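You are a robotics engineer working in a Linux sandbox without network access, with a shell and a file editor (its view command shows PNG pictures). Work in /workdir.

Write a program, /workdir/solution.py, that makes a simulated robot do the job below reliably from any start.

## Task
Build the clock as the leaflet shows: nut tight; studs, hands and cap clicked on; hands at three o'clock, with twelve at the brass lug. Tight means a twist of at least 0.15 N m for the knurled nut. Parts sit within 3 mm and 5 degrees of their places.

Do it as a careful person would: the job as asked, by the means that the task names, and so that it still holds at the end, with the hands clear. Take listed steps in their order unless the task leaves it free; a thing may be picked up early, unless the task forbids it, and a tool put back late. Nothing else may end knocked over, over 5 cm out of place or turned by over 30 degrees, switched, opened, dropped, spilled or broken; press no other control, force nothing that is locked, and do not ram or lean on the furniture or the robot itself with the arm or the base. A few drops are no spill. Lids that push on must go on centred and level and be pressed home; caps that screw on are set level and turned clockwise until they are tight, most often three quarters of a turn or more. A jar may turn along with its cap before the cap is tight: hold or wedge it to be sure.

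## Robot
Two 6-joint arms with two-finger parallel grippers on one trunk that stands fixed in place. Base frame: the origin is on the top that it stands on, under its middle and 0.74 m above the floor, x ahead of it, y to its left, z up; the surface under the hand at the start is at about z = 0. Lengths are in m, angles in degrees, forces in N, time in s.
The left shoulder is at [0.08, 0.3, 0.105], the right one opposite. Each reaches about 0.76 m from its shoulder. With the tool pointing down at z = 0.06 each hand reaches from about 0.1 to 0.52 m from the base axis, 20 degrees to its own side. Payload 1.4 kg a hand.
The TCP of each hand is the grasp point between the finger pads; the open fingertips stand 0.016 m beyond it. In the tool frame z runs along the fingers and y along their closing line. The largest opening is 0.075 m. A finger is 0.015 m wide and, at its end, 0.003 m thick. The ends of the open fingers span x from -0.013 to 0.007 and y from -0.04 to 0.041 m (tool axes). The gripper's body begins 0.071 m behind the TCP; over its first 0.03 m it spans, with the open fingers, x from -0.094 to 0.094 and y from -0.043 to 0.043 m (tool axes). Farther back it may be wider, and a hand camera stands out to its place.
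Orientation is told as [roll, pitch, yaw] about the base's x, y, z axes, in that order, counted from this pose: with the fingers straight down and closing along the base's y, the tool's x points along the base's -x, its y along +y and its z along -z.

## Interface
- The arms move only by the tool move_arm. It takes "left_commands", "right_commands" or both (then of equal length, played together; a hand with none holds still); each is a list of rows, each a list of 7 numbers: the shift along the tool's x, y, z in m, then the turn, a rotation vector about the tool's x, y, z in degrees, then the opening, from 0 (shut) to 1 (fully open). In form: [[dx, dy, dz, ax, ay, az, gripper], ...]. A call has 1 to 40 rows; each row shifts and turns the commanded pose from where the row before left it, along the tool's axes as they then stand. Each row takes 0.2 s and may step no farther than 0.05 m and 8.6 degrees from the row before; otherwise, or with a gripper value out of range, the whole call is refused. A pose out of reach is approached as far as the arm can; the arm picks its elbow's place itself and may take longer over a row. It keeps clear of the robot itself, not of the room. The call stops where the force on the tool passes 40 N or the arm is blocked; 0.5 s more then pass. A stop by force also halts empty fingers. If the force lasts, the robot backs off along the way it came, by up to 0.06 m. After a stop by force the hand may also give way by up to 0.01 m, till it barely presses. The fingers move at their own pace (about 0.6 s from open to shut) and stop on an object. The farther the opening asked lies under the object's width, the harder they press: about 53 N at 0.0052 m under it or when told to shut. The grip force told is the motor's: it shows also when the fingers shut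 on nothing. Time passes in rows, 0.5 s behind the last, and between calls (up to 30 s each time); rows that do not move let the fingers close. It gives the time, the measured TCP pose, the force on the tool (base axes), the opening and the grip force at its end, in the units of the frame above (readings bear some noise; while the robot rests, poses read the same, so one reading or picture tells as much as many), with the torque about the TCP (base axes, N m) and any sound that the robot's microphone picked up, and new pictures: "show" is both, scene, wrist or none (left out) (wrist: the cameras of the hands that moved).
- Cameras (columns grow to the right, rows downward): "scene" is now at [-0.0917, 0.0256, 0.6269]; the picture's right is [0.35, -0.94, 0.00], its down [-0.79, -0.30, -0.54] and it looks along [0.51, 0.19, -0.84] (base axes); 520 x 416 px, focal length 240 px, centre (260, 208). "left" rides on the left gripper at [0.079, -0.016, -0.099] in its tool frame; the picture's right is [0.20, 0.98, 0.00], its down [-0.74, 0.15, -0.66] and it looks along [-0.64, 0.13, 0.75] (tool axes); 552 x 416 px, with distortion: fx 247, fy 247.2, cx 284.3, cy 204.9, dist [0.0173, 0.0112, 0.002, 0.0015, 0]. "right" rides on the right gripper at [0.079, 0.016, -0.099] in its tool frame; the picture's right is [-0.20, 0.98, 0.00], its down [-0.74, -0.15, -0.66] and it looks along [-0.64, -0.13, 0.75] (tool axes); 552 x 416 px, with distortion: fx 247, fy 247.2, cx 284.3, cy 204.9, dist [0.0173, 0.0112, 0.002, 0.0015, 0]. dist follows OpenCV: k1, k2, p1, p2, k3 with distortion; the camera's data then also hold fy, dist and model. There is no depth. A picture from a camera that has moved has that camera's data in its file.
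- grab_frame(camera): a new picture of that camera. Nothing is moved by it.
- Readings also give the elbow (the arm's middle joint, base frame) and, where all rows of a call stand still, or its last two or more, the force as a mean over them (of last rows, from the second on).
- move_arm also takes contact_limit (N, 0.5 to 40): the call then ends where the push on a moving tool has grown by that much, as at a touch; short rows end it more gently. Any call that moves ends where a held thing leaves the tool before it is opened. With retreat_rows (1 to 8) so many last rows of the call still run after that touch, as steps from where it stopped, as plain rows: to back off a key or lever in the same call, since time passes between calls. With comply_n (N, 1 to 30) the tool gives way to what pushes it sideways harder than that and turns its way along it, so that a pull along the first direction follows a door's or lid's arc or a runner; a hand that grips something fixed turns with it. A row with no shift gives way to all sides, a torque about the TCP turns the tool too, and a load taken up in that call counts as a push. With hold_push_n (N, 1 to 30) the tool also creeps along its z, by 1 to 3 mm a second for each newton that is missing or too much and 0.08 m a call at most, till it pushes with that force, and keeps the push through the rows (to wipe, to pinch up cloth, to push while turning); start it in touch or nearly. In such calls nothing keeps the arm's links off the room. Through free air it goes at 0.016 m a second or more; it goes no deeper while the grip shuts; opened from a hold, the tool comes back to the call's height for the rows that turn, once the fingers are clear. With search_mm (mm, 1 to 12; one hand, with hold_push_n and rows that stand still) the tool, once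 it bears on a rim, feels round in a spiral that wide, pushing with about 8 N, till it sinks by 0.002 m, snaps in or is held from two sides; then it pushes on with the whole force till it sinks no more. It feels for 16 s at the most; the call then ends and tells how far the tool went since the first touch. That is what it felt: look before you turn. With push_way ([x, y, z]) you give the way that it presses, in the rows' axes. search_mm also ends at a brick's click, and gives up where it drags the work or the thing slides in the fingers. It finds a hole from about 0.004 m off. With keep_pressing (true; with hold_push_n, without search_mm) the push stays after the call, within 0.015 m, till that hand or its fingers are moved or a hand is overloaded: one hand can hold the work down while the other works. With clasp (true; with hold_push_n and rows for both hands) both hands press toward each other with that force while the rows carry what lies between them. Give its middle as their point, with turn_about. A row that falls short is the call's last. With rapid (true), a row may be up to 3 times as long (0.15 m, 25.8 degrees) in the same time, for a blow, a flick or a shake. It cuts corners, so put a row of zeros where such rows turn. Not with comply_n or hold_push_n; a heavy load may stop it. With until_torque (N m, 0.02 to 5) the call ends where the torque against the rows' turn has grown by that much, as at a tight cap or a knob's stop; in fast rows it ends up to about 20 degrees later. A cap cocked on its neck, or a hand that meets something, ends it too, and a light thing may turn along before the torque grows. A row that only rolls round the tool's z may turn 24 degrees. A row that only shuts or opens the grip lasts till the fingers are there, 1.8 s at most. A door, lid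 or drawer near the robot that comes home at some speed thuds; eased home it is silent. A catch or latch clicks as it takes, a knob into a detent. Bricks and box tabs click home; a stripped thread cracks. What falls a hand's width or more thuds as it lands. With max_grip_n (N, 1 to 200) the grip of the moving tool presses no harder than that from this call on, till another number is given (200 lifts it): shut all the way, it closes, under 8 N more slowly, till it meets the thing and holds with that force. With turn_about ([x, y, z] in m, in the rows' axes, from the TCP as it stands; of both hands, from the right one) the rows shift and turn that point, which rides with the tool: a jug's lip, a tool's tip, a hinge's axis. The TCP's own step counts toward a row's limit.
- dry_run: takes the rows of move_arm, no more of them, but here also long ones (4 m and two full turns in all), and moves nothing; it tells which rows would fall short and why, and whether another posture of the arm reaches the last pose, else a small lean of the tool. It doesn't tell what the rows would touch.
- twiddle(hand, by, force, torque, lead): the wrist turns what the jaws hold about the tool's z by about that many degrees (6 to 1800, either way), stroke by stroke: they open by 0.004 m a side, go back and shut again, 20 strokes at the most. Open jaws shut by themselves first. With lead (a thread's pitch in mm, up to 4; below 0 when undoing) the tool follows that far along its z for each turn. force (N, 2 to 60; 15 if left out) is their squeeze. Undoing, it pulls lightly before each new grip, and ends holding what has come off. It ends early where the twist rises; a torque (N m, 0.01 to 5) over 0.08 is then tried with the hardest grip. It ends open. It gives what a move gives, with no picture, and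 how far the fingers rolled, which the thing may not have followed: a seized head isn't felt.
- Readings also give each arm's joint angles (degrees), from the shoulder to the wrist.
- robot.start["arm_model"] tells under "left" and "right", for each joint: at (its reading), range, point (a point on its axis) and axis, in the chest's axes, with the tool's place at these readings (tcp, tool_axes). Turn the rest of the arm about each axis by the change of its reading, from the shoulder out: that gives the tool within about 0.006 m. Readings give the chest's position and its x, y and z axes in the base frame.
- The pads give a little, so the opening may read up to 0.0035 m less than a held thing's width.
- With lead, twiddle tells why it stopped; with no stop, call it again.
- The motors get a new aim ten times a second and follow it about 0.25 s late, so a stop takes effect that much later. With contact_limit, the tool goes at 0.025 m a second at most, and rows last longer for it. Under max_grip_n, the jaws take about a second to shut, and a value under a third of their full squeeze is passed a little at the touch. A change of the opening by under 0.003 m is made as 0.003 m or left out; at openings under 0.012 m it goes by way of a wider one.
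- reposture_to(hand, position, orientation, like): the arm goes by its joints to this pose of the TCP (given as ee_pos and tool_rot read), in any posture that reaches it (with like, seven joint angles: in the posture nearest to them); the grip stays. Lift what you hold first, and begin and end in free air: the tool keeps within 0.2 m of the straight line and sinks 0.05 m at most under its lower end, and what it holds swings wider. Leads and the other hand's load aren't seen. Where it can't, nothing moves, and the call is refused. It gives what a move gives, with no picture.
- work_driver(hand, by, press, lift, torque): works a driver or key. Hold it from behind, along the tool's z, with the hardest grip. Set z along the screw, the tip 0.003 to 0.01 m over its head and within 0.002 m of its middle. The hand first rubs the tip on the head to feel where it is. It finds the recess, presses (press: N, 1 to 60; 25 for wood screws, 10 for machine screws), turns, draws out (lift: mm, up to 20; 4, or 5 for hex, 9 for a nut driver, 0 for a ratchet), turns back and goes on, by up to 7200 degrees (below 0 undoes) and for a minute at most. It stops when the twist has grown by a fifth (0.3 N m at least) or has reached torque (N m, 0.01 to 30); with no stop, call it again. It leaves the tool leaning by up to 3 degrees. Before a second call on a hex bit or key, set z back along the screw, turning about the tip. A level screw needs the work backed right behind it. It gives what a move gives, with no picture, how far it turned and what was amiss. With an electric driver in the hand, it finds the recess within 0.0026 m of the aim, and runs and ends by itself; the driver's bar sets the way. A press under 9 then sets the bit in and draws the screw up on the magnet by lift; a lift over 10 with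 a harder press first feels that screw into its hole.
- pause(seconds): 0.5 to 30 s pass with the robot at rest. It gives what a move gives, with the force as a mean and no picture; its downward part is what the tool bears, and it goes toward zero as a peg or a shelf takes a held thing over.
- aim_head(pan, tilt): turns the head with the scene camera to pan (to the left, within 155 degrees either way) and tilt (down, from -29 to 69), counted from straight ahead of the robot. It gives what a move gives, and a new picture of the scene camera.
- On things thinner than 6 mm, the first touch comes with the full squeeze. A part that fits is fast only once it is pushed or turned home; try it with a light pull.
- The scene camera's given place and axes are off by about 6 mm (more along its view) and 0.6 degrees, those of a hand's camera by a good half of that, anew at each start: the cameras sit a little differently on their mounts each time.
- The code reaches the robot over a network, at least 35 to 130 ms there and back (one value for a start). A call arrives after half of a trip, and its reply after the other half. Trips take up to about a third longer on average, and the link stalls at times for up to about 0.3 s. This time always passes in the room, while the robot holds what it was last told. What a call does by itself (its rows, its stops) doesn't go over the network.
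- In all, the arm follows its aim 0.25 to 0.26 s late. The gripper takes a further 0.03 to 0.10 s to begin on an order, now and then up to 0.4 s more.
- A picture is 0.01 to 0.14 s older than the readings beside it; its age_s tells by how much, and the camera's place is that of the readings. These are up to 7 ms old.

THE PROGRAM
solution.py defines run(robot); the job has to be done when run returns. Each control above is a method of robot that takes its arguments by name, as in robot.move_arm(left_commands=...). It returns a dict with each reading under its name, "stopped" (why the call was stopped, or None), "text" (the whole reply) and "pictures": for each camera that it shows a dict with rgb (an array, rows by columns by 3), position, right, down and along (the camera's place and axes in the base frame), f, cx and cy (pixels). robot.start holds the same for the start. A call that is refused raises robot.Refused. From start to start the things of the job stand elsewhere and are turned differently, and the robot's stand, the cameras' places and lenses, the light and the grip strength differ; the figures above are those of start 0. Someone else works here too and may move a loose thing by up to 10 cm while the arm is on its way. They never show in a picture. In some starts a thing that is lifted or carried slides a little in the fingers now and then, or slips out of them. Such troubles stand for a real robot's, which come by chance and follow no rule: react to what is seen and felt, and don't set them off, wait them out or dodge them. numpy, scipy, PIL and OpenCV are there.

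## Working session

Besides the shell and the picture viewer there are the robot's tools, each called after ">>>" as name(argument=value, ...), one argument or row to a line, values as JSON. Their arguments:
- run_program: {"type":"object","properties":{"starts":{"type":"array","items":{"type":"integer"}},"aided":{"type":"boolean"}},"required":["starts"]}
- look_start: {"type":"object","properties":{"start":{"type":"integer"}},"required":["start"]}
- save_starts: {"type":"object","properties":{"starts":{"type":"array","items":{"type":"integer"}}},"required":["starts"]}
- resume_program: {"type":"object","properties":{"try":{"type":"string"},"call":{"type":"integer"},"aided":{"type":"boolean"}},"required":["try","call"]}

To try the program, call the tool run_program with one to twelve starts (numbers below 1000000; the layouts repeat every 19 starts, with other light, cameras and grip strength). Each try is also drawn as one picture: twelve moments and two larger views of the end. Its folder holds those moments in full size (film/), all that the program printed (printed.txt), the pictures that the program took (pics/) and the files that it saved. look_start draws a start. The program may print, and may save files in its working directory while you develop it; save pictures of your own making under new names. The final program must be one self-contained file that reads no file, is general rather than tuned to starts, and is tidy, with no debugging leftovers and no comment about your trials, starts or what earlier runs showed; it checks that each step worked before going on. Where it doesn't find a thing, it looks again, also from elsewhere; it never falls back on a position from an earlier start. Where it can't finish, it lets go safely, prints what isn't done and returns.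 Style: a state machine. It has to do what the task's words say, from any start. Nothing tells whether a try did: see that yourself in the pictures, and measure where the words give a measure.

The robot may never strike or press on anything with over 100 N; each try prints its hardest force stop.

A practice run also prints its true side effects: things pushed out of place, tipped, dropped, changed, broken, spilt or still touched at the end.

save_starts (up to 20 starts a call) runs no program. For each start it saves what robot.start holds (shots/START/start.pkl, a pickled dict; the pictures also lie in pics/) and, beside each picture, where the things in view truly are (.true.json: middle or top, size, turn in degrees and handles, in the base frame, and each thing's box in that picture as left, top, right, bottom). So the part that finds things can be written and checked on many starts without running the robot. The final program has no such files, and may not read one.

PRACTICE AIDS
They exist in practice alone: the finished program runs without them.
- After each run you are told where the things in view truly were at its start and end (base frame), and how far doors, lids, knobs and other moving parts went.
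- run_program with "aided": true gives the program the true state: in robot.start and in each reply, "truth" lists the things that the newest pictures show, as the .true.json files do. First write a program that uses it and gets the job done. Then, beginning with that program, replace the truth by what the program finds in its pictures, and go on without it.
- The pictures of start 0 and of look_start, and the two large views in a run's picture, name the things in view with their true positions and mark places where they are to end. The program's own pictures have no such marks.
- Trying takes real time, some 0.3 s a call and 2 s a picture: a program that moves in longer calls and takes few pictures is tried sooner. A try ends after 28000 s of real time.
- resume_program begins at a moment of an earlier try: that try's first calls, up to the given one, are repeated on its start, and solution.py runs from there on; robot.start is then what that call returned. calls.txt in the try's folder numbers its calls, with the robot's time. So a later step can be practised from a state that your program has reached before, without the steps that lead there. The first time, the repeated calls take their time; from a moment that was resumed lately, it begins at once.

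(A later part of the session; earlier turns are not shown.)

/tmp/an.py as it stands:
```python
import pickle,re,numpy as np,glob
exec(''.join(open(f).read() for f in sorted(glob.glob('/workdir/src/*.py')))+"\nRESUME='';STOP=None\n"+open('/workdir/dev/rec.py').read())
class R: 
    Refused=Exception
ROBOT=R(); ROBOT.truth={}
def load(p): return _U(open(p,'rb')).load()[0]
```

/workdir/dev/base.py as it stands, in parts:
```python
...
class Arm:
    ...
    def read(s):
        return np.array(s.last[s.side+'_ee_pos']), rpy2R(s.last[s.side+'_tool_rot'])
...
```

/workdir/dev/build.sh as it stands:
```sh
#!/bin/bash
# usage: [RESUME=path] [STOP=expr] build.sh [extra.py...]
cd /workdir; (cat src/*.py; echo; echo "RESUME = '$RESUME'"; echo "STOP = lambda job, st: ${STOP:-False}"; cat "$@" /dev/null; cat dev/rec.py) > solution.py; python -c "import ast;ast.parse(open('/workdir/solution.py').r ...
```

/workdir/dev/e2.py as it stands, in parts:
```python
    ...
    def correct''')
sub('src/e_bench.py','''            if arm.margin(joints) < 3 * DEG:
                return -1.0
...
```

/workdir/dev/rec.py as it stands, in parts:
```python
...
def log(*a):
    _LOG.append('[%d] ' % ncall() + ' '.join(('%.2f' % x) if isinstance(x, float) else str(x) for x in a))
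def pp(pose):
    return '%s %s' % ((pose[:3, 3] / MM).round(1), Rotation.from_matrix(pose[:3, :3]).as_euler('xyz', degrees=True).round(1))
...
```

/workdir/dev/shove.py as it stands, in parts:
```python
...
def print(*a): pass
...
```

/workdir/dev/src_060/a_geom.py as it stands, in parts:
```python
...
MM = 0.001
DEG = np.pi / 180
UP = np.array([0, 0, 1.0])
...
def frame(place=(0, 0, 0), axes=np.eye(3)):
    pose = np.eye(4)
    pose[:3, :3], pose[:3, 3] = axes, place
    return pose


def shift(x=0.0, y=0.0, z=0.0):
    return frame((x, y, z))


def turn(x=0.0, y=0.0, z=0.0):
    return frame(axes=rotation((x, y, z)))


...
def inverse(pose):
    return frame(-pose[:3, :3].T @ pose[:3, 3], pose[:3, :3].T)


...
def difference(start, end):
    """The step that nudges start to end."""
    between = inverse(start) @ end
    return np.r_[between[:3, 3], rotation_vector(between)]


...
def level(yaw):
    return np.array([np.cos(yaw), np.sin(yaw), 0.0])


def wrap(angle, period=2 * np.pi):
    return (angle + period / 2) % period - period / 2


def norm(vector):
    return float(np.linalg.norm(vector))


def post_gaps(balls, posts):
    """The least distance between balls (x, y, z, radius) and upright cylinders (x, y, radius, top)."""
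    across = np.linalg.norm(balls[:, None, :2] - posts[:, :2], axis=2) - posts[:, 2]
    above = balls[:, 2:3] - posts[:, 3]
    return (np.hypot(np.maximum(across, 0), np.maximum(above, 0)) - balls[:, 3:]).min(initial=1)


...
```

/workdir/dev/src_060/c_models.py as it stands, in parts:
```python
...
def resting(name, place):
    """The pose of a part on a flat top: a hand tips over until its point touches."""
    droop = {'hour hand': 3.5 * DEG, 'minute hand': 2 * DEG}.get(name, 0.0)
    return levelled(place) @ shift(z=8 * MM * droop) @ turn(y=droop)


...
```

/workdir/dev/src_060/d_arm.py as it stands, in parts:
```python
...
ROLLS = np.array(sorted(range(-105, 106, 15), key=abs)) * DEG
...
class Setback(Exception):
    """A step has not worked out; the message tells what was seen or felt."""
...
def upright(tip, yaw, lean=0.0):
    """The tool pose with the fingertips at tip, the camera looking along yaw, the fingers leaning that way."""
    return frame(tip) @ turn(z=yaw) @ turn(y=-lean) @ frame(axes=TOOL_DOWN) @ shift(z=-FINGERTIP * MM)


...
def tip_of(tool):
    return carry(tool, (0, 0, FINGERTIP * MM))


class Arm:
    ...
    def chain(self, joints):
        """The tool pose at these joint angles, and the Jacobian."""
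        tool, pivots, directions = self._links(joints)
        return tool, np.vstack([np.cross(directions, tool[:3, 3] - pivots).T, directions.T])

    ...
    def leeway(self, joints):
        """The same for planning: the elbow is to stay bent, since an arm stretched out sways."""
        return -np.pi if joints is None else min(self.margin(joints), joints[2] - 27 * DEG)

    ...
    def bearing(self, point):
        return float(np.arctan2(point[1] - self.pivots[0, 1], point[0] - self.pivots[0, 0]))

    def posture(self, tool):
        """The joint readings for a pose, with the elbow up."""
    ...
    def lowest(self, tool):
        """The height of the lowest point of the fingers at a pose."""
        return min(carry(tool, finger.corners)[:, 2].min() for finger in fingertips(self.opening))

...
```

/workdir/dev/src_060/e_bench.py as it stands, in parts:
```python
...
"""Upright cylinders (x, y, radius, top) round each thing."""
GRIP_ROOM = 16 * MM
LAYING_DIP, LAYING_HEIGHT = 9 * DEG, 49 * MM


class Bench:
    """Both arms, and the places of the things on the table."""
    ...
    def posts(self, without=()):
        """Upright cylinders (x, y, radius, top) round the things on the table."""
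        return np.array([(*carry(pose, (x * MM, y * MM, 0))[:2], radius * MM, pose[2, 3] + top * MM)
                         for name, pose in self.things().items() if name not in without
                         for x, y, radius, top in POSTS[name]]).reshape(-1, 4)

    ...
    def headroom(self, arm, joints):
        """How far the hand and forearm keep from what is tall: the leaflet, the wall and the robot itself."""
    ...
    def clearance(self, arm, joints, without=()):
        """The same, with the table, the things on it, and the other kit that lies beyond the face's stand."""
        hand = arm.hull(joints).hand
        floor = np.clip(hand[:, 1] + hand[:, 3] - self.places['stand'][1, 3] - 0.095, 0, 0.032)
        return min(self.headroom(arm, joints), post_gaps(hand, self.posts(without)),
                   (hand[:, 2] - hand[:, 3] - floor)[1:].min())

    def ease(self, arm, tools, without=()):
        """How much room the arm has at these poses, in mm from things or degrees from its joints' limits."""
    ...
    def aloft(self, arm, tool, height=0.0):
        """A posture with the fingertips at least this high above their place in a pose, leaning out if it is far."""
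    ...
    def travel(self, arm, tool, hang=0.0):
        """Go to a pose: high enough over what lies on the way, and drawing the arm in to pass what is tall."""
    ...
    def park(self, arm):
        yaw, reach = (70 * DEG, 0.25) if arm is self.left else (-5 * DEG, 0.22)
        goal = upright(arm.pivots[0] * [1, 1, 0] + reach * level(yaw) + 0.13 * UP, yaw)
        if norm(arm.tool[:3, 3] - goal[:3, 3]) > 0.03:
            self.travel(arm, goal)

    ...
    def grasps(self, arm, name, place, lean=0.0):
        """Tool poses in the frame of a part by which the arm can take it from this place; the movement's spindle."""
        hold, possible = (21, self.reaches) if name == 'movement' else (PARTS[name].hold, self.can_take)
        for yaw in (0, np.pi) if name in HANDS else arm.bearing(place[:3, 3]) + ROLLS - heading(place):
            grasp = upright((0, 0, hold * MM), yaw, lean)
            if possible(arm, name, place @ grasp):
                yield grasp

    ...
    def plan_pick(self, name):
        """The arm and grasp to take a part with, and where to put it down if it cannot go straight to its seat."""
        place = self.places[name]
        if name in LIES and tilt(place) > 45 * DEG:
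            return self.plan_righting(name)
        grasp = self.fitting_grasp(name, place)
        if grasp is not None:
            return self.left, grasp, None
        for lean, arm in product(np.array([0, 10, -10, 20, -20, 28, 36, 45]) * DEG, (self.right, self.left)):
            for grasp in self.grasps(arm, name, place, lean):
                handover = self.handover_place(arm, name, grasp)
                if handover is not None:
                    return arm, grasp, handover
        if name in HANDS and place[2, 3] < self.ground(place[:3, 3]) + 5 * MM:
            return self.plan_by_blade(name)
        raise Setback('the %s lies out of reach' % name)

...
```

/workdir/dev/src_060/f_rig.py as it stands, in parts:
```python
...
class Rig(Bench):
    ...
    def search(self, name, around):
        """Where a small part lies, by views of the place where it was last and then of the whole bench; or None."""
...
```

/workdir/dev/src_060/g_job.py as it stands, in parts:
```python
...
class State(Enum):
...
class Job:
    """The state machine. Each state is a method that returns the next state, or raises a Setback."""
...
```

```bash
cd /workdir && cat > /tmp/p1.py <<'EOF'
exec(open('/tmp/an.py').read())
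job=load('runs/061_start148/ck_41_PICK.pkl'); rig=job.rig
print(np.degrees(rig.right.limits).round(), rig.right.pivots.round(3))
for p in [(0.157,-0.284),(0.14,-0.25),(0.17,-0.29)]:
  place=frame((*p,0))@turn(z=100*DEG); rig.places['movement']=place
  print('=====',p, norm((np.array(p)-rig.right.pivots[0,:2])))
  for arm in (rig.right,rig.left):
    print(arm.side)
    for lean in range(-70,71,10):
        row=[]
        for roll in range(-180,180,15):
            tool=upright((*p,0.021),arm.bearing(place[:3,3])+roll*DEG,lean*DEG)
            j=arm.posture(tool)
            if arm.leeway(j)<3*DEG: row.append('   .'); continue
            row.append('%4d'%(rig.clearance(arm,j,['movement'])/MM))
        print('%4d'%lean,''.join(row))
EOF
python /tmp/p1.py
```

```text
[[-148.  173.]
 [ -88.  118.]
 [   2.  175.]
 [ -88.   88.]
 [   2.  178.]
 [-118.  118.]] [[ 0.06 -0.3   0.06]
 [ 0.08 -0.3   0.1 ]
 [ 0.2  -0.3   0.34]
 [ 0.45 -0.3   0.36]
 [ 0.49 -0.3   0.28]
 [ 0.45 -0.3   0.25]]
===== (0.157, -0.284) 0.0981958247584896
right
 -70    . -41 -82-117-138-144-135-112 -76   .   .   .   .   .   .   . -45 -45 -41 -41 -41 -41 -41 -41
 -60    . -40 -69-105-125-130-122-101 -67 -23 -20   .   .   . -20 -20 -28 -24 -20 -20 -20 -29 -40 -40
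 -50    . -41 -54 -85-103-109-103 -84 -53 -13   0   0   0   0   0   0   0   0   0   0 -11 -30 -40 -40
 -40    . -64 -41 -59 -75 -82 -77 -61 -34   0   5   2   1   2   4   7   8  10   7   3 -12 -33 -40 -58
 -30    .   . -47 -39 -51 -55 -49 -35 -12   0  -5  -9 -10  -9  -6   0   2   4   6   0 -15 -35 -40 -62
 -20    .   . -50 -35 -25 -27 -22 -10  -5 -12 -17 -21 -25 -23 -17 -12  -5   2   9  -3 -18 -35 -45   .
 -10    .   . -54 -35 -19  -7   3   5  -9 -23 -26 -30 -36 -32 -26 -23  -9   5   3  -7 -19 -35 -49   .
   0    .   .   .   . -19 -10  -2   4  -4 -24 -30 -36 -46 -40 -30 -24  -4   4  -2 -10 -19 -34   .   .
  10    .   .   .   .   .  -9  -6  -2  -4 -19 -30 -40 -53 -45 -30 -19  -4  -2  -6  -9 -19   .   .   .
  20    .   .   .   .   .   .  -6  -8  -9 -20 -30 -40 -50 -44 -30 -20  -9  -8  -6 -10   .   .   .   .
  30    .   .   .   .   .   .   . -10 -16 -22 -30 -49 -63 -54 -35 -22 -16 -12   .   .   .   .   .   .
  40    .   .   .   .   .   .   .   .   . -30 -39 -46   . -47 -39 -30 -19   .   .   .   .   .   .   .
  50    .   .   .   .   .   .   .   .   .   .   .   .   .   .   .   .   .   .   .   .   .   .   .   .
  60    .   .   .   .   .   .   .   .   .   .   .   .   .   .   .   .   .   .   .   .   .   .   .   .
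  70    .   .   .   .   .   .   .   .   .   .   .   .   .   .   .   .   .   .   .   .   .   .   .   .
left
 -70    .   .   .   .   .   .   .   .   .   .   .   .   .   .   .   .   .   .   .   .   .   .   .   .
 -60    .   .   .   . -40   .   .   .   .   .   .   .   .   .   .   .   .   .   .   .   .   .   .   .
 -50    .   .   .   . -45   .   .   .   .   .   .   .   .   .   .   .   .   .   .   .   0   .   .   .
 -40    .   .   .   . -45   .   .   .   .   .   .   .   .   .   .   .   .   .   .   .   2   .   .   .
 -30    .   .   .   .   .   .   .   .   .   .   .   .   .   .   .   .   .   .   .   .   .   .   .   .
 -20    .   .   .   .   .   .   .   .   .   .   .   .   .   .   .   .   .   .   .   .   .   .   .   .
 -10    .   .   .   .   .   .   .   .   .   .   .   .   .   .   .   .   .   .   .   .   .   .   .   .
   0    .   .   .   .   .   .   .   .   .   .   .   .   .   .   .   .   .   .   .   .   .   .   .   .
  10    .   .   .   .   .   .   .   .   .   .   .   .   .   .   .   .   .   .   .   .   .   .   .   .
  20    .   .   .   .   .   .   .   .   .   .   .   .   .   .   .   .   .   .   .   .   .   .   .   .
  30    .   .   .   .   .   .   .   .   .   .   . -22 -21   .   .   .   .   .   .   .   .   .   .   .
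  40    .   .   .   .   .   .   .   .   .  -8 -11 -15 -20 -29 -34 -45   .   .   .   .   .   .   .   .
  50    .   .   .   .   .   .   .   .   .   6   1  -5 -14 -24 -45 -45   .   .   .   .   .   .   .   .
  60    .   .   .   .   .   .   .   . -18 -18 -18 -23 -18 -20 -34 -45 -45   .   .   .   .   .   .   .
  70    .   .   .   .   .   .   .   . -43 -43 -43 -43 -43 -43 -43 -45 -45   .   .   .   .   .   .   .
===== (0.14, -0.25) 0.0942020169635449
right
 -70    . -74 -99-110-106 -87 -55 -41 -41   .   .   .   .   .   .   . -41 -41 -45 -41 -41 -41 -41   .
 -60    . -52 -85 -96 -93 -76 -46 -20 -20 -20 -20   .   .   . -28 -31 -20 -20 -39 -25 -20 -32 -40   .
 -50    . -40 -65 -75 -72 -57 -30   0   0   0   0   0   0   0  -7 -10   0   0 -20  -9 -14 -32 -40   .
 -40    . -61 -40 -45 -44 -32  -9   7   6   4   3   1   0   1   3   4   6   7   3   0 -15 -35 -40   .
 -30    .   . -46 -37 -18  -6   3   1   0  -2  -7 -11 -13 -12  -8  -2   0   1   3  -2 -18 -37 -42   .
 -20    .   . -50 -38 -21  -6   5  -1  -9 -15 -18 -24 -27 -24 -18 -15  -9  -1   5  -6 -21 -38 -47   .
 -10    .   . -55 -37 -23 -11   0   2 -12 -26 -26 -32 -38 -34 -26 -26 -12   2   0 -11 -23 -37 -52   .
   0    .   .   . -38 -22 -13  -6   1  -7 -27 -30 -37 -46 -39 -30 -27  -7   1  -6 -13 -22 -38   .   .
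  10    .   .   .   .   . -13 -10  -6  -8 -21 -30 -40 -51 -42 -30 -21  -8  -6 -10 -13 -23   .   .   .
  20    .   .   .   .   .   . -10 -12 -13 -23 -30 -43 -51 -44 -30 -23 -13 -12 -10   .   .   .   .   .
  30    .   .   .   .   .   .   . -14 -20 -25 -32 -50 -61 -52 -35 -25 -20 -14   .   .   .   .   .   .
  40    .   .   .   .   .   .   .   .   . -33 -40 -56   . -46 -40 -33   .   .   .   .   .   .   .   .
  50    .   .   .   .   .   .   .   .   .   .   .   .   .   .   .   .   .   .   .   .   .   .   .   .
  60    .   .   .   .   .   .   .   .   .   .   .   .   .   .   .   .   .   .   .   .   .   .   .   .
  70    .   .   .   .   .   .   .   .   .   .   .   .   .   .   .   .   .   .   .   .   .   .   .   .
left
 -70    .   .   .   .   .   .   .   .   .   .   .   .   .   .   .   .   .   .   .   .   .   .   .   .
 -60    .   .   .   . -45   .   .   .   .   .   .   .   .   .   .   .   .   .   .   .   .   .   .   .
 -50    .   .   .   . -45   .   .   .   .   .   .   .   .   .   .   .   .   .   .   .   0   .   .   .
 -40    .   .   .   . -45   .   .   .   .   .   .   .   .   .   .   .   .   .   .   .   0   .   .   .
 -30    .   .   .   . -45   .   .   .   .   .   .   .   .   .   .   .   .   .   .   . -25   .   .   .
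 -20    .   .   .   . -45   .   .   .   .   .   .   .   .   .   .   .   .   .   .   . -30   .   .   .
 -10    .   .   .   .   .   .   .   .   .   .   .   .   .   .   .   .   .   .   .   .   .   .   .   .
   0    .   .   .   .   .   .   .   .   .   .   .   .   .   .   .   .   .   .   .   .   .   .   .   .
  10    .   .   .   .   .   .   .   .   .   .   .   .   .   .   .   .   .   .   .   .   .   .   .   .
  20    .   .   .   .   .   .   .   .   .   .   .   .   .   .   .   .   .   .   .   .   .   .   .   .
  30    .   .   .   .   .   .   .   .   . -27 -27 -27 -26 -26 -28 -34   .   .   .   .   .   .   .   .
  40    .   .   .   .   .   .   .   .  -7  -8 -10 -13 -17 -21 -32 -39 -45   .   .   .   .   .   .   .
  50    .   .   .   .   .   .   .   .   2  -9 -19  -5  -5 -13 -22 -41 -45   .   .   .   .   .   .   .
  60    .   .   .   .   .   .   .   . -18 -26 -27 -25 -18 -18 -33 -43 -45   .   .   .   .   .   .   .
  70    .   .   .   .   .   .   .   . -43 -43 -43 -43 -43 -43 -43 -45 -45   .   .   .   .   .   .   .
===== (0.17, -0.29) 0.11034500441796177
right
 -70    . -41 -80-114-138-148-143-124 -92   .   .   .   .   .   .   .   . -45 -41 -41 -41 -41 -41 -41
 -60    . -40 -64-101-124-134-131-113 -83 -43   .   .   .   .   . -31 -20 -25 -20 -20 -20 -23 -40 -40
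 -50    . -45 -49 -81-103-113-110 -95 -69 -31   0   0   0   0   0   0   0   0   0   0  -2 -24 -40 -41
 -40    . -66 -41 -55 -75 -85 -84 -72 -49 -16  12   8   7   8  11  15  18  19  18  13  -4 -26 -40 -60
 -30    .   . -45 -39 -54 -60 -57 -45 -25   1   4   0  -1   0   3   8  13  15  18  11  -7 -26 -40 -60
 -20    . -60 -45 -25 -28 -33 -30 -20  -3  -3  -9 -12 -15 -13  -9  -3   4  13  21   6  -9 -25 -40 -57
 -10    .   .   . -26  -9   1   2  10   0 -14 -26 -26 -27 -26 -26 -14   0  15  14   3  -9 -26 -40   .
   0    .   .   .   .  -9   1   9  16   3 -16 -30 -32 -42 -36 -30 -16   3  16   9   1  -9 -24   .   .
  10    .   .   .   .   .   2   6   9   5 -14 -30 -42 -60 -48 -30 -14   5   9   6   2  -8   .   .   .
  20    .   .   .   .   .   .   5   3   2 -11 -30 -37 -52 -43 -30 -11   2  -4  -5   0   .   .   .   .
  30    .   .   .   .   .   .   .   1  -4 -11 -30 -46 -63 -51 -31 -11  -7 -17   .   .   .   .   .   .
  40    .   .   .   .   .   .   .   .  -8 -19 -27 -45   . -49 -31 -19 -15   .   .   .   .   .   .   .
  50    .   .   .   .   .   .   .   .   .   . -38 -40   . -40 -38   .   .   .   .   .   .   .   .   .
  60    .   .   .   .   .   .   .   .   .   .   .   .   .   .   .   .   .   .   .   .   .   .   .   .
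  70    .   .   .   .   .   .   .   .   .   .   .   .   .   .   .   .   .   .   .   .   .   .   .   .
left
 -70    .   .   .   .   .   .   .   .   .   .   .   .   .   .   .   .   .   .   .   .   .   .   .   .
 -60    .   .   .   . -45   .   .   .   .   .   .   .   .   .   .   .   .   .   .   .   .   .   .   .
 -50    .   .   .   . -45   .   .   .   .   .   .   .   .   .   .   .   .   .   .   .   0   .   .   .
 -40    .   .   .   .   .   .   .   .   .   .   .   .   .   .   .   .   .   .   .   .  13   .   .   .
 -30    .   .   .   .   .   .   .   .   .   .   .   .   .   .   .   .   .   .   .   .   .   .   .   .
 -20    .   .   .   .   .   .   .   .   .   .   .   .   .   .   .   .   .   .   .   .   .   .   .   .
 -10    .   .   .   .   .   .   .   .   .   .   .   .   .   .   .   .   .   .   .   .   .   .   .   .
   0    .   .   .   .   .   .   .   .   .   .   .   .   .   .   .   .   .   .   .   .   .   .   .   .
  10    .   .   .   .   .   .   .   .   .   .   .   .   .   .   .   .   .   .   .   .   .   .   .   .
  20    .   .   .   .   .   .   .   .   .   .   .   .   .   .   .   .   .   .   .   .   .   .   .   .
  30    .   .   .   .   .   .   .   .   .   .   .   .   .   .   .   .   .   .   .   .   .   .   .   .
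  40    .   .   .   .   .   .   .   .   .   2   0  -5  -9 -25 -34   .   .   .   .   .   .   .   .   .
  50    .   .   .   .   .   .   .   .   .   6   3   0  -6 -19 -45 -45   .   .   .   .   .   .   .   .
  60    .   .   .   .   .   .   .   . -18 -18 -18 -22 -18 -18 -33 -45 -45   .   .   .   .   .   .   .
  70    .   .   .   .   .   .   .   . -43 -43 -43 -43 -43 -43 -43 -45 -45   .   .   .   .   .   .   .
```

```bash
cd /workdir && cat > dev/dry2.py <<'EOF'

def _dry(self):
    rig = self.rig; out = []
    rig.park(rig.right); rig.park(rig.left)
    arm = rig.right
    for r, a in product((0.088, 0.098, 0.108), (10, 45, 80)):
        p = arm.pivots[0] * [1, 1, 0] + r * level(a * DEG)
        place = frame(p) @ turn(z=100 * DEG); rig.places['movement'] = place
        for lean in (0, -10, -20, -30, -38, -45):
            for roll in ROLLS:
                tool = upright(p + 0.021 * UP, arm.bearing(p) + roll, lean * DEG)
                e = rig.ease(arm, [tool, shift(z=0.03) @ tool], ['movement'])
                if e <= -0.99: continue
                js = [rig.aloft(arm, tool, 0.08), rig.aloft(arm, shift(z=0.05) @ tool), arm.posture(shift(z=0.02) @ tool), arm.posture(tool)]
                if any(j is None for j in js): continue
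                aims = [arm.aim] + [arm.chain(q)[0] for q in np.linspace(arm.joints, js[0], 8)[1:]] + [arm.chain(j)[0] for j in js[1:]]
                rows = [[*map(float, d[:3]), *map(float, np.degrees(d[3:])), 0.38] for d in (difference(a, b) for a, b in zip(aims, aims[1:]))]
                try: t = self.robot._r.dry_run(**{arm.side + '_commands': rows})['text']
                except Exception as ex: t = 'REFUSED ' + str(ex)
                out.append((r, a, lean, roll / DEG, e, [rig.headroom(arm, j) for j in js], len(rows), t))
    pickle.dump(out, open('dry.pkl', 'wb'))
    return State.END
Job.pick = _dry
EOF
RESUME=/workdir/runs/061_start148/ck_41_PICK.pkl dev/build.sh dev/dry2.py
```

```text
(no output)
```

>>> resume_program(
  try="061_start148",
  call=41,
)

```text
start 148: the program ran to its end; ended at 132 s after 233 calls; force stops 0; side effects: none; picture: runs/062_start148/film.png
truly, at the start (base frame, m): clock movement middle [0.163, -0.226, 0.027], turned 16.0 degrees; poured clock face middle [0.283, 0.364, 0.034], turned -103.0 degrees; washer middle [0.329, -0.009, 0.018], turned -102.0 degrees; knurled nut middle [0.317, -0.068, 0.019], turned -102.0 degrees; hour hand middle [0.289, -0.008, 0.019], turned -102.0 degrees; minute hand middle [0.233, -0.081, 0.019], turned -12.0 degrees; clock case middle [0.307, 0.15, 0.021], turned -90.0 degrees; long frame rail middle [0.282, 0.505, 0.011], turned 0.0 degrees; clock leaflet middle [0.563, 0.092, 0.133], turned -81.0 degrees; short frame rail middle [0.282, 0.554, 0.011], turned 0.0 degrees; peg board middle [0.26, -0.056, 0.01], turned -102.0 degrees; long frame rail middle [0.282, 0.603, 0.011], turned 0.0 degrees; short frame rail middle [0.282, 0.652, 0.011],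 turned 0.0 degrees
truly, at the end (base frame, m): clock movement middle [0.193, -0.28, 0.027], turned 15.0 degrees; poured clock face middle [0.283, 0.364, 0.034], turned -103.0 degrees; washer middle [0.329, -0.009, 0.018], turned -102.0 degrees; knurled nut middle [0.317, -0.068, 0.019], turned -102.0 degrees; hour hand middle [0.289, -0.008, 0.019], turned -102.0 degrees; minute hand middle [0.233, -0.081, 0.019], turned -12.0 degrees; centre cap middle [0.305, -0.126, 0.021], turned -102.0 degrees; long frame rail middle [0.282, 0.505, 0.011], turned 0.0 degrees; short frame rail middle [0.282, 0.554, 0.011], turned 0.0 degrees; long frame rail middle [0.282, 0.603, 0.011], turned 0.0 degrees; short frame rail middle [0.282, 0.652, 0.011], turned 0.0 degrees; peg board middle [0.26, -0.056, 0.01], turned -102.0 degrees; back board middle [0.282, 0.83, 0.016], turned -90.0 degrees; clock case middle [0.307, 0.15, 0.021], turned -90.0 degrees
Not fitted: movement, face, washer, nut, stud at 12, stud at 3, stud at 6, stud at 9, hour hand, minute hand, cap.
What went wrong: the movement is not to be found.
```

```bash
cd /workdir && cp dev/final_060.py solution.py && python - <<'EOF'
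import pickle,numpy as np,re,collections
o=pickle.load(open('runs/062_start148/dry.pkl','rb'))
print(len(o)); 
c=collections.Counter(re.sub(r'[-\d.]+','#',x[-1])[:200] for x in o)
for k,v in c.most_common(8): print(v,repr(k))
EOF
```

```text
232
56 'every row is in reach'
46 "right hand would fall short: row #, #, #, # (row #: the arm would meet the robot's body; short by # m and # degrees; no clear posture reaches the last pose from here)"
37 "right hand would fall short: row #, #, #, # (row #: the arm would meet the robot's body; short by # m and # degrees; no clear posture reaches the last pose from here; it does with the tool turned by ["
29 "right hand would fall short: row #, # (row #: the arm would meet the robot's body; short by # m and # degrees; no clear posture reaches the last pose from here)"
17 "right hand would fall short: row #, #, #, #, # (row #: the arm would meet the robot's body; short by # m and # degrees; no clear posture reaches the last pose from here)"
17 "right hand would fall short: row #, #, # (row #: the arm would meet the robot's body; short by # m and # degrees; no clear posture reaches the last pose from here)"
10 "right hand would fall short: row #, #, # (row #: the arm would meet the robot's body; short by # m and # degrees; no clear posture reaches the last pose from here; it does with the tool turned by [#, "
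7 "right hand would fall short: row #, # (row #: the arm would meet the robot's body; short by # m and # degrees; another posture of the arm reaches the last pose)"
```

```bash
cd /workdir && python - <<'EOF'
import pickle,numpy as np,re,collections
o=pickle.load(open('runs/062_start148/dry.pkl','rb'))
key=None
for r,a,lean,roll,e,h,n,t in o:
    if (r,a)!=key: key=(r,a); print('\n== r',r,'a',a)
    if 'every row' in t: s='OK'
    else:
        rows=[int(x) for x in re.search(r'row ([\d, ]+)',t).group(1).replace(',',' ').split()]
        s='x'+''.join('UAMG'[k-(n-3)] if k>=n-3 else '-' for k in rows)
    if e>-0.5: print('%d/%d e%.0f %s;'%(lean,round(roll),e,s),end=' ')
EOF
```

```text
== r 0.088 a 10
-45/75 e1 xUAMG; 
== r 0.088 a 45
-45/-75 e2 xU; 
== r 0.088 a 80
-45/-75 e1 xU; -45/75 e1 x-UAMG; 
== r 0.098 a 10
0/-75 e3 xUAMG; 0/75 e3 xUAMG; -10/-75 e3 xUAMG; -10/75 e3 xUAMG; -10/-90 e2 x-UAMG; -10/90 e2 xUAMG; -20/75 e0 xUAMG; -20/90 e7 xUAMG; -30/60 e0 OK; -30/75 e2 xAMG; -30/90 e5 xUAMG; -38/-45 e2 OK; -38/45 e1 OK; -38/60 e6 OK; -38/75 e7 OK; -38/90 e5 xUAMG; -38/105 e1 x-UAMG; -45/-30 e-0 OK; -45/45 e2 OK; -45/60 e5 OK; -45/75 e7 OK; -45/90 e7 xUAMG; -45/105 e0 x-UAMG; 
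== r 0.098 a 45
0/-75 e3 xUAMG; 0/75 e3 xUAMG; -10/-75 e3 xUAMG; -10/75 e3 xUAMG; -10/-90 e2 xUAMG; -10/90 e2 xUAMG; -20/-75 e0 xUMG; -20/75 e0 xUAMG; -20/-90 e7 xUAMG; -20/90 e7 xUAMG; -30/-60 e0 OK; -30/60 e0 xMG; -30/-75 e2 xU; -30/75 e2 xAMG; -30/-90 e5 xUAMG; -30/90 e5 xUAMG; -38/-45 e3 OK; -38/45 e2 xMG; -38/-60 e7 OK; -38/60 e7 xMG; -38/-75 e7 xU; -38/-90 e5 xUAMG; -38/-105 e1 x-UAMG; -38/105 e1 x-UAMG; -45/-30 e0 OK; -45/-45 e3 OK; -45/45 e3 xMG; -45/-60 e6 OK; -45/60 e2 xMG; -45/-75 e7 OK; -45/-90 e7 xUAMG; -45/105 e0 x-UAMG; 
== r 0.098 a 80
0/-75 e3 xUAMG; 0/75 e3 xUAMG; -10/-75 e3 xUMG; -10/75 e3 xUAMG; -10/-90 e2 xUAMG; -10/90 e2 xUAMG; -20/-75 e0 xUMG; -20/75 e0 xUAMG; -20/-90 e7 xUAMG; -20/90 e7 xUAMG; -30/-60 e0 xMG; -30/-75 e2 xUMG; -30/75 e2 xUAMG; -30/-90 e5 xUAMG; -30/90 e5 xUAMG; -38/-45 e1 xMG; -38/-60 e6 xMG; -38/-75 e7 xUMG; -38/75 e7 x-UAMG; -38/-90 e5 xUAMG; -38/90 e5 xUAMG; -38/-105 e1 x-UAMG; -38/105 e1 x-UAMG; -45/-60 e5 xMG; -45/-75 e7 xMG; -45/75 e7 x-UAMG; -45/-90 e7 xUMG; -45/90 e7 x-UAMG; -45/-105 e0 x-U; -45/105 e0 x-UAMG; 
== r 0.108 a 10
0/-60 e0 xAMG; 0/60 e0 xAMG; 0/-75 e12 xUAMG; 0/75 e12 xUAMG; 0/-90 e5 xUAMG; 0/90 e5 xUAMG; -10/-75 e12 xUAMG; -10/75 e12 xAMG; -10/-90 e11 xUAMG; -10/90 e11 xAMG; -20/-60 e1 OK; -20/60 e1 OK; -20/75 e9 xMG; -20/90 e15 xAMG; -20/105 e3 xUAMG; -30/-30 e1 OK; -30/30 e-0 OK; -30/-45 e7 OK; -30/45 e5 OK; -30/60 e9 OK; -30/75 e12 OK; -30/90 e14 xAMG; -30/105 e7 xUAMG; -38/-15 e0 OK; -38/15 e-0 OK; -38/-30 e4 OK; -38/30 e3 OK; -38/-45 e7 OK; -38/45 e8 OK; -38/60 e13 OK; -38/75 e15 OK; -38/90 e14 xAMG; -38/105 e9 xUAMG; -45/-30 e1 OK; -45/30 e1 OK; -45/45 e4 OK; -45/60 e7 OK; -45/75 e7 OK; -45/90 e7 xG; -45/105 e7 xUAMG; 
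== r 0.108 a 45
0/-60 e0 xAMG; 0/60 e0 xAMG; 0/-75 e12 xUAMG; 0/75 e12 xUAMG; 0/-90 e5 xUAMG; 0/90 e5 xUAMG; -10/-75 e12 xUAMG; -10/75 e12 xAMG; -10/-90 e11 xUAMG; -10/90 e11 xAMG; -20/-60 e1 OK; -20/60 e1 xMG; -20/-75 e9 xMG; -20/75 e9 xMG; -20/-90 e15 xUAMG; -20/90 e15 xAMG; -20/-105 e3 xUAMG; -20/105 e3 xUAMG; -30/-30 e1 OK; -30/30 e1 xMG; -30/-45 e7 OK; -30/45 e7 xMG; -30/-60 e9 OK; -30/60 e9 xMG; -30/-75 e12 OK; -30/75 e10 xMG; -30/-90 e14 xAMG; -30/90 e8 xAMG; -30/-105 e7 xUAMG; -30/105 e7 xUAMG; -38/0 e-0 OK; -38/-15 e1 OK; -38/-30 e4 OK; -38/-45 e9 OK; -38/45 e9 xMG; -38/-60 e13 OK; -38/60 e13 xMG; -38/-75 e15 OK; -38/-90 e14 xAMG; -38/-105 e9 xUAMG; -38/105 e9 xUAMG; -45/-30 e1 OK; -45/-45 e4 OK; -45/45 e4 xMG; -45/-60 e7 OK; -45/60 e7 xMG; -45/-75 e7 OK; -45/-90 e7 xMG; -45/-105 e6 xUAMG; -45/105 e6 xUAMG; 
== r 0.108 a 80
0/-60 e0 xAMG; 0/60 e0 xAMG; 0/-75 e12 xUAMG; 0/75 e12 xUAMG; 0/-90 e5 xUAMG; 0/90 e5 xUAMG; -10/-75 e12 xUAMG; -10/75 e12 xAMG; -10/-90 e11 xUAMG; -10/90 e11 xUAMG; -20/-60 e1 xMG; -20/-75 e9 xMG; -20/75 e9 xMG; -20/-90 e15 xUAMG; -20/90 e15 xUAMG; -20/-105 e3 xUAMG; -20/105 e3 xUAMG; -30/-30 e0 OK; -30/-45 e6 xMG; -30/-60 e9 xMG; -30/-75 e12 xMG; -30/75 e12 xMG; -30/-90 e14 xAMG; -30/90 e14 xUAMG; -30/-105 e7 xUAMG; -30/105 e7 xUAMG; -38/-15 e0 OK; -38/-30 e3 OK; -38/-60 e11 xMG; -38/-75 e15 xMG; -38/75 e15 x-UAMG; -38/-90 e14 xAMG; -38/90 e14 x-UAMG; -38/-105 e9 xUAMG; -38/105 e9 xUAMG; -45/-60 e2 xMG; -45/-75 e7 xMG; -45/75 e7 x-UAMG; -45/-90 e7 xMG; -45/90 e7 x-UAMG; -45/-105 e7 xUMG; -45/105 e7 x-UAMG; 
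```

```bash
cd /workdir && python - <<'EOF'
import sys; sys.path.insert(0,'dev')
p='src/e_bench.py'; s=open(p).read()
old="""        for lean, arm in product(np.array([0, 10, -10, 20, -20, 28, 36, 45]) * DEG, (self.right, self.left)):
            for grasp in self.grasps(arm, name, place, lean):
"""
new="""        arms = self.right, self.left
        cramped = any(norm((place[:3, 3] - arm.pivots[0])[:2]) < CRAMPED for arm in arms)
        for lean, arm in product(np.array([-38, -30] * cramped + [0, 10, -10, 20, -20, 28, 36, 45]) * DEG, arms):
            for grasp in self.grasps(arm, name, place, lean):
"""
assert old in s; s=s.replace(old,new)
old="GRIP_ROOM = 16 * MM\n"
new="GRIP_ROOM = 16 * MM\nCRAMPED = 0.125  # this close to a shoulder, the hand has to lean away from it\n"
assert old in s; s=s.replace(old,new)
open(p,'w').write(s)
EOF
cat > dev/dry3.py <<'EOF'

def _try_plan(self, name):
    rig = self.rig
    for arm in (rig.left, rig.right): arm.declined = []
    trail = []
    for attempt in range(6):
        try: arm, grasp, handover = rig.plan_pick(name)
        except Setback: return trail + ['none']
        place = rig.places[name]; tool = place @ grasp
        above = shift(z=0.05 if name == 'movement' else 0.035) @ tool
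        stops = []
        arm.swing = lambda *p: stops.extend(p)
        way = arm.way_out
        try: rig.travel(arm, above)
        except Setback: return trail + ['travel']
        finally: del arm.swing; arm.way_out = way
        js = [q for a, b in zip([arm.joints] + stops, stops) for q in np.linspace(a, b, 6)[1:]]
        n = len(js)
        js += [arm.posture(shift(z=0.014) @ tool), arm.posture(shift(z=max(0, -arm.lowest(tool))) @ tool)]
        aims = [arm.aim] + [arm.chain(q)[0] for q in js]
        rows = [[*map(float, d[:3]), *map(float, np.degrees(d[3:])), 0.42] for d in (difference(a, b) for a, b in zip(aims, aims[1:]))]
        try: t = self.robot._r.dry_run(**{arm.side + '_commands': rows})['text']
        except Exception as ex: t = 'REFUSED ' + str(ex)
        lean = -np.degrees(np.arcsin(tool[2, 0])); roll = np.degrees(wrap(np.arctan2(tool[1, 1], tool[0, 1]) - np.pi / 2 - arm.bearing(tool[:3, 3])))
        tag = '%s%d/%d' % (arm.side[0], round(lean), round(roll))
        if 'every row' in t: return trail + [tag, 'OK']
        import re
        m = re.search(r'row ([\d, ]+)', t)
        if not m: return trail + [t[:60]]
        first = int(m.group(1).replace(',', ' ').split()[0])
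        arm.declined.append(above if first <= n else tool); trail.append(tag)
    return trail + ['many']

def _dry(self):
    global CRAMPED
    rig = self.rig; out = []; rng = np.random.default_rng(3)
    rig.park(rig.right); rig.park(rig.left)
    keep = dict(rig.places)
    for name, count in (('movement', 50), ('stud at 3', 20), ('nut', 12), ('washer', 12), ('hour hand', 20), ('minute hand', 20)):
        n = 0
        while n < count:
            arm = rig.right if name == 'movement' or rng.random() < 0.5 else rig.left
            r, a = rng.uniform(0.088, 0.145), rng.uniform(-15, 75) * (1 if arm is rig.right else -1)
            rig.places = dict(keep); del rig.places['movement']
            p = arm.pivots[0] * [1, 1, 0] + r * level(a * DEG)
            size = 0.03 if name == 'movement' else 0.012
            if post_gaps(np.r_[p, size][None], rig.posts([name])) < 0.002 or (p[0] < 0.115 + size and abs(p[1] - arm.pivots[0, 1]) < 0.11 + size): continue
            n += 1
            rig.places[name] = resting(name, frame(p) @ turn(z=rng.uniform(-np.pi, np.pi)))
            res = []
            for CRAMPED in (0, 0.125, 0.145): res.append(_try_plan(self, name))
            out.append((name, arm.side, r, a, res))
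    pickle.dump(out, open('dry.pkl', 'wb'))
    return State.END
Job.pick = _dry
EOF
RESUME=/workdir/runs/061_start148/ck_41_PICK.pkl dev/build.sh dev/dry3.py
```

```text
(no output)
```

>>> resume_program(
  try="061_start148",
  call=41,
)

```text
start 148: the program ran to its end; ended at 664 s after 645 calls; force stops 0; side effects: none; picture: runs/063_start148/film.png
truly, at the start (base frame, m): clock movement middle [0.163, -0.226, 0.027], turned 16.0 degrees; poured clock face middle [0.283, 0.364, 0.034], turned -103.0 degrees; washer middle [0.329, -0.009, 0.018], turned -102.0 degrees; knurled nut middle [0.317, -0.068, 0.019], turned -102.0 degrees; hour hand middle [0.289, -0.008, 0.019], turned -102.0 degrees; minute hand middle [0.233, -0.081, 0.019], turned -12.0 degrees; clock case middle [0.307, 0.15, 0.021], turned -90.0 degrees; long frame rail middle [0.282, 0.505, 0.011], turned 0.0 degrees; clock leaflet middle [0.563, 0.092, 0.133], turned -81.0 degrees; short frame rail middle [0.282, 0.554, 0.011], turned 0.0 degrees; peg board middle [0.26, -0.056, 0.01], turned -102.0 degrees; long frame rail middle [0.282, 0.603, 0.011], turned 0.0 degrees; short frame rail middle [0.282, 0.652, 0.011], turned 0.0 degrees
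truly, at the end (base frame, m): clock movement middle [0.193, -0.28, 0.027], turned 15.0 degrees; poured clock face middle [0.283, 0.364, 0.034], turned -103.0 degrees; washer middle [0.329, -0.009, 0.018], turned -102.0 degrees; knurled nut middle [0.317, -0.068, 0.019], turned -102.0 degrees; hour hand middle [0.289, -0.008, 0.019], turned -102.0 degrees; minute hand middle [0.233, -0.081, 0.019], turned -12.0 degrees; centre cap middle [0.305, -0.126, 0.021], turned -102.0 degrees; long frame rail middle [0.282, 0.505, 0.011], turned 0.0 degrees; short frame rail middle [0.282, 0.554, 0.011], turned 0.0 degrees; long frame rail middle [0.282, 0.603, 0.011], turned 0.0 degrees; short frame rail middle [0.282, 0.652, 0.011], turned 0.0 degrees; peg board middle [0.26, -0.056, 0.01], turned -102.0 degrees; back board middle [0.282, 0.83, 0.016], turned -90.0 degrees; clock case middle [0.307, 0.15, 0.021], turned -90.0 degrees
Not fitted: movement, face, washer, nut, stud at 12, stud at 3, stud at 6, stud at 9, hour hand, minute hand, cap.
What went wrong: the movement is not to be found.
```

```bash
cd /workdir && cp dev/final_060.py solution.py && cat runs/063_start148/log.txt | grep -v travel | head -5 | cut -c1-200; cat > /tmp/p2.py <<'EOF'
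import pickle,sys,collections
o=pickle.load(open('runs/%s/dry.pkl'%sys.argv[1],'rb'))
c=collections.defaultdict(lambda:[0]*7)
for name,side,r,a,res in o:
    c[name][0]+=1
    for i,x in enumerate(res): c[name][1+i]+= x[-1]=='OK'; c[name][4+i]+= len(x)-2 if x[-1]=='OK' else 0
for k,v in c.items(): print(k,v)
for name,side,r,a,res in sorted(o,key=lambda x:(x[0],x[2])):
    if name in sys.argv[2:] and (res[0]!=res[1] or res[1][-1]!='OK' or len(res[1])>2): print(name[:4],side[0],'%.0f %.0f'%(r*1000,a),' | '.join(' '.join(x) for x in res[:2]))
EOF
python /tmp/p2.py 063_start148 movement
```

```text
[41] ===== PICK movement t=107
[42] by blade left -36 0 22 0
[42] by blade left -36 -12 22 180
[42] by blade left -36 0 22 0
[42] by blade left -36 -12 22 180
movement [50, 26, 49, 49, 4, 0, 0]
stud at 3 [20, 10, 13, 13, 0, 6, 7]
nut [12, 4, 6, 7, 1, 1, 1]
washer [12, 5, 5, 5, 1, 1, 2]
hour hand [20, 6, 7, 8, 2, 2, 1]
minute hand [20, 7, 7, 7, 0, 0, 0]
move r 91 18 none | none
move r 93 6 r-20/87 none | r-38/55 OK
move r 93 0 r-20/87 none | r-38/70 OK
move r 94 20 r-20/-87 r-20/87 none | r-38/-55 OK
move r 95 12 r-20/87 none | r-38/55 OK
move r 99 4 r0/-75 r0/75 none | r-38/41 OK
move r 99 1 r0/-75 r0/75 none | r-38/41 OK
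move r 99 30 r0/-75 r0/75 l45/-61 none | r-38/-41 OK
move r 102 -2 r0/-75 r0/75 none | r-38/42 OK
move r 106 18 r0/-75 r0/75 l45/-46 none | r-38/28 OK
move r 107 3 r0/-75 r0/75 r-20/102 l45/-46 none | r-38/-28 OK
move r 107 5 r0/-75 r0/75 r-20/102 l45/-46 none | r-38/-28 OK
move r 108 9 r0/-75 r0/75 r-20/102 l45/-31 none | r-38/-28 OK
move r 109 38 r0/-75 r0/75 r-20/102 l45/0 l45/-61 none | r-38/-14 OK
move r 109 -7 r0/-60 r0/60 r20/-93 r-20/87 none | r-38/28 OK
move r 110 19 r0/-60 r0/60 r20/-93 r20/93 r-20/-87 r-20/87 many | r-38/-42 OK
move r 110 16 r0/-60 r0/60 r-10/-104 r-10/104 r28/94 l45/-46 many | r-38/-14 OK
move r 110 -13 r0/60 r10/-61 r-10/104 none | r-38/28 OK
move r 110 28 r0/-60 r0/60 r-10/-104 r20/93 l45/-61 OK | r-38/-14 OK
move r 111 9 r0/-60 r0/60 r10/-106 r10/106 l45/-31 none | r-38/-14 OK
move r 113 38 r0/-60 r0/60 r0/-105 r0/105 travel | r-38/0 OK
move r 115 -1 r0/-60 r0/60 r0/-105 r0/105 l45/-31 none | r-38/14 OK
move r 115 33 r0/-60 r0/60 r0/-105 r0/105 r36/79 l36/-30 many | r-38/0 OK
move r 115 -7 r0/-60 r0/60 r0/-105 r0/105 l45/-30 none | r-38/0 OK
move r 117 -1 r0/-60 r0/60 r0/-105 r0/105 l45/-31 none | r-38/0 OK
move r 121 -7 r0/-60 OK | r-38/0 OK
move r 121 -6 r0/-60 OK | r-38/0 OK
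move r 124 40 r0/-60 OK | r-38/-42 OK
```

```bash
cd /workdir && python /tmp/p2.py 063_start148 'stud at 3' nut washer 'hour hand' 'minute hand' | tail -n +7 | cut -c1-150
```

```text
hour l 90 -2 none | none
hour l 91 -19 none | none
hour r 91 -5 none | none
hour r 96 30 r9/58 l39/-4 r3/-107 l39/-61 none | r9/58 l39/-4 r3/-107 l39/-61 none
hour l 100 1 none | none
hour l 102 -43 none | none
hour l 108 -38 l4/-78 l-3/70 none | l-26/-74 l3/-70 l-3/70 none
hour l 109 -2 none | none
hour l 111 -16 none | none
hour r 112 9 r-4/78 r4/-102 r32/71 r-3/103 r3/-77 l39/-51 many | r-33/74 OK
hour r 116 26 r3/79 r-15/-84 none | r3/79 r-15/-84 none
hour l 118 7 none | none
hour l 122 -37 none | none
hour l 130 -42 l4/-51 l-3/84 l-9/-94 none | l4/-51 l-3/84 l-9/-94 none
hour r 134 40 r-4/-111 r4/69 OK | r-4/-111 r4/69 OK
hour r 136 -2 r-3/-103 r3/77 OK | r-3/-103 r3/77 OK
minu l 90 -10 l-14/76 l-10/-84 none | l-14/76 l-10/-84 none
minu l 91 -35 none | none
minu l 92 -21 none | none
minu l 95 -14 none | none
minu l 96 -32 l-22/-92 l-2/-69 l-10/74 none | l-22/-92 l-2/-69 l-10/74 none
minu r 98 42 none | none
minu r 99 -15 r22/-82 none | r22/-82 none
minu l 104 -43 l-12/-92 l-18/84 l-2/-69 l2/91 l-2/-105 none | l-32/-89 l-18/84 l-2/-69 l2/91 l-2/-105 none
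minu l 109 -32 l-2/-89 l-18/88 l-2/-66 l2/94 r38/12 l-2/-102 many | l-2/-89 l-18/88 l-2/-66 l2/94 r38/12 l-2/-102 many
minu r 110 21 r-14/37 OK | r-32/50 OK
minu l 113 -43 l-2/-66 l-2/-48 l34/-51 r26/9 l2/104 l-2/-92 many | l-2/-66 l-2/-48 l34/-51 r26/9 l2/104 l-2/-92 many
minu r 118 8 r-2/102 r2/-78 r-2/79 r2/-101 r34/84 r38/-74 many | r-32/98 r2/-78 r8/103 r-2/79 r2/-101 r34/84 many
minu r 125 -9 none | none
minu r 126 53 r-2/106 r2/-74 r38/-78 r-2/84 r2/-96 r34/79 many | r-2/106 r2/-74 r38/-78 r-2/84 r2/-96 r34/79 many
nut r 96 -2 r-10/74 none | r-10/74 none
nut l 99 -30 l-10/-74 l-10/74 none | l-30/-86 l-10/74 none
nut l 101 11 l-10/-74 l-10/74 none | l-30/-86 l-30/86 none
nut r 111 40 r0/-60 r0/60 r-10/-104 r-10/104 r28/94 none | r-30/-28 OK
nut r 114 23 r0/-60 r0/60 r0/-105 r0/105 r36/79 l36/-46 many | r-30/-14 OK
nut l 116 -44 l0/-60 l0/60 l0/-105 l20/93 l-20/87 r36/15 many | l0/-60 l0/60 l0/-105 l20/93 l-20/87 r36/15 many
nut l 118 -20 l0/-60 l0/60 l-10/-104 none | l0/-60 l0/60 l-30/-86 none
nut l 130 -34 l0/-60 l0/60 OK | l0/-60 l0/60 OK
nut l 131 9 l-10/-104 l28/63 none | l-10/-104 l28/63 none
stud r 90 33 none | none
stud l 97 -29 l-10/-74 none | l-10/-74 none
stud l 99 2 l-10/-74 none | l-30/-86 l-30/86 none
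stud l 100 -34 l-10/-74 l-10/74 none | l-38/-85 l-10/74 none
stud l 108 -44 l0/-75 l0/75 l-20/-102 none | l0/-75 l0/75 l-38/-56 l-38/-100 none
stud l 111 -9 l0/-60 l0/60 l-20/-87 l-20/87 none | l0/-60 l0/60 l-38/-85 l-38/100 none
stud r 113 36 r0/-60 r0/60 r0/-105 r0/105 r36/79 l36/-61 many | r-30/-28 OK
stud l 117 -15 l0/-60 l0/60 l-20/-87 none | l0/-60 l0/60 l-38/-71 none
stud l 119 -36 l0/-60 l0/60 l0/-105 l20/92 l-20/103 r36/0 many | l0/-60 l0/60 l0/-105 l-38/-42 OK
stud l 120 -45 l0/-60 l0/60 l0/-105 l20/92 l-20/88 r36/0 many | l0/-60 l0/60 l0/-105 l-38/-28 OK
stud r 122 29 r0/-60 OK | r-30/0 OK
wash l 91 -7 none | none
wash r 95 -7 r-20/87 none | r-20/87 none
wash l 100 -33 l-10/-74 l-10/74 none | l-30/-86 l-10/74 none
wash l 105 -14 l-10/-74 l-10/74 none | l-30/-71 l-10/74 none
wash l 112 -7 l0/-60 l0/60 l-20/-87 none | l0/-60 l0/60 l-30/-86 none
wash l 112 -27 l0/-60 l0/60 l-20/-87 none | l0/-60 l0/60 l-30/-86 none
wash r 122 51 r0/-60 OK | l-30/104 OK
wash l 131 9 none | none
wash r 134 71 l0/90 r0/-60 OK | l0/90 r0/-60 OK
```

```bash
cd /workdir && cat > dev/cramp.py <<'EOF'

_SPOTS = [(0.098, 9, 45, 0), (0.100, 30, -45, 2), (0.108, -5, 30, 4), (0.118, 25, 0, 6), (0.095, 5, 60, 3)]
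_plan, _hand_over = Bench.plan_pick, Job.hand_over
_MODE = {'put': True}
def plan_pick(self, name):
    if _MODE['put'] and _SPOTS:
        r, a, roll, k = _SPOTS.pop(0); arm = self.right
        grasps = list(self.grasps(arm, name, self.places[name], -38 * DEG)); grasp = grasps[min(k, len(grasps) - 1)]
        p = arm.pivots[0] * [1, 1, 0] + r * level(a * DEG)
        log('PUT AT', p / MM, len(grasps))
        return arm, grasp, upright(p + tip_of(grasp)[2] * UP, arm.bearing(p) + roll * DEG, -38 * DEG) @ inverse(grasp)
    _MODE['put'] = False
    plan = _plan(self, name); log('PLAN', plan[0].side, pp(self.places[name] @ plan[1]))
    return plan
def hand_over(self):
    st = _hand_over(self)
    if _MODE['put']:
        _MODE['put'] = False; self.setbacks = []; self.rig.right.declined = []
        raise Setback('put at a cramped place')
    _MODE['put'] = bool(_SPOTS)
    return st
Bench.plan_pick, Job.hand_over = plan_pick, hand_over
EOF
STOP="job.name=='face'" RESUME=/workdir/runs/061_start148/ck_41_PICK.pkl dev/build.sh dev/cramp.py
```

```text
(no output)
```

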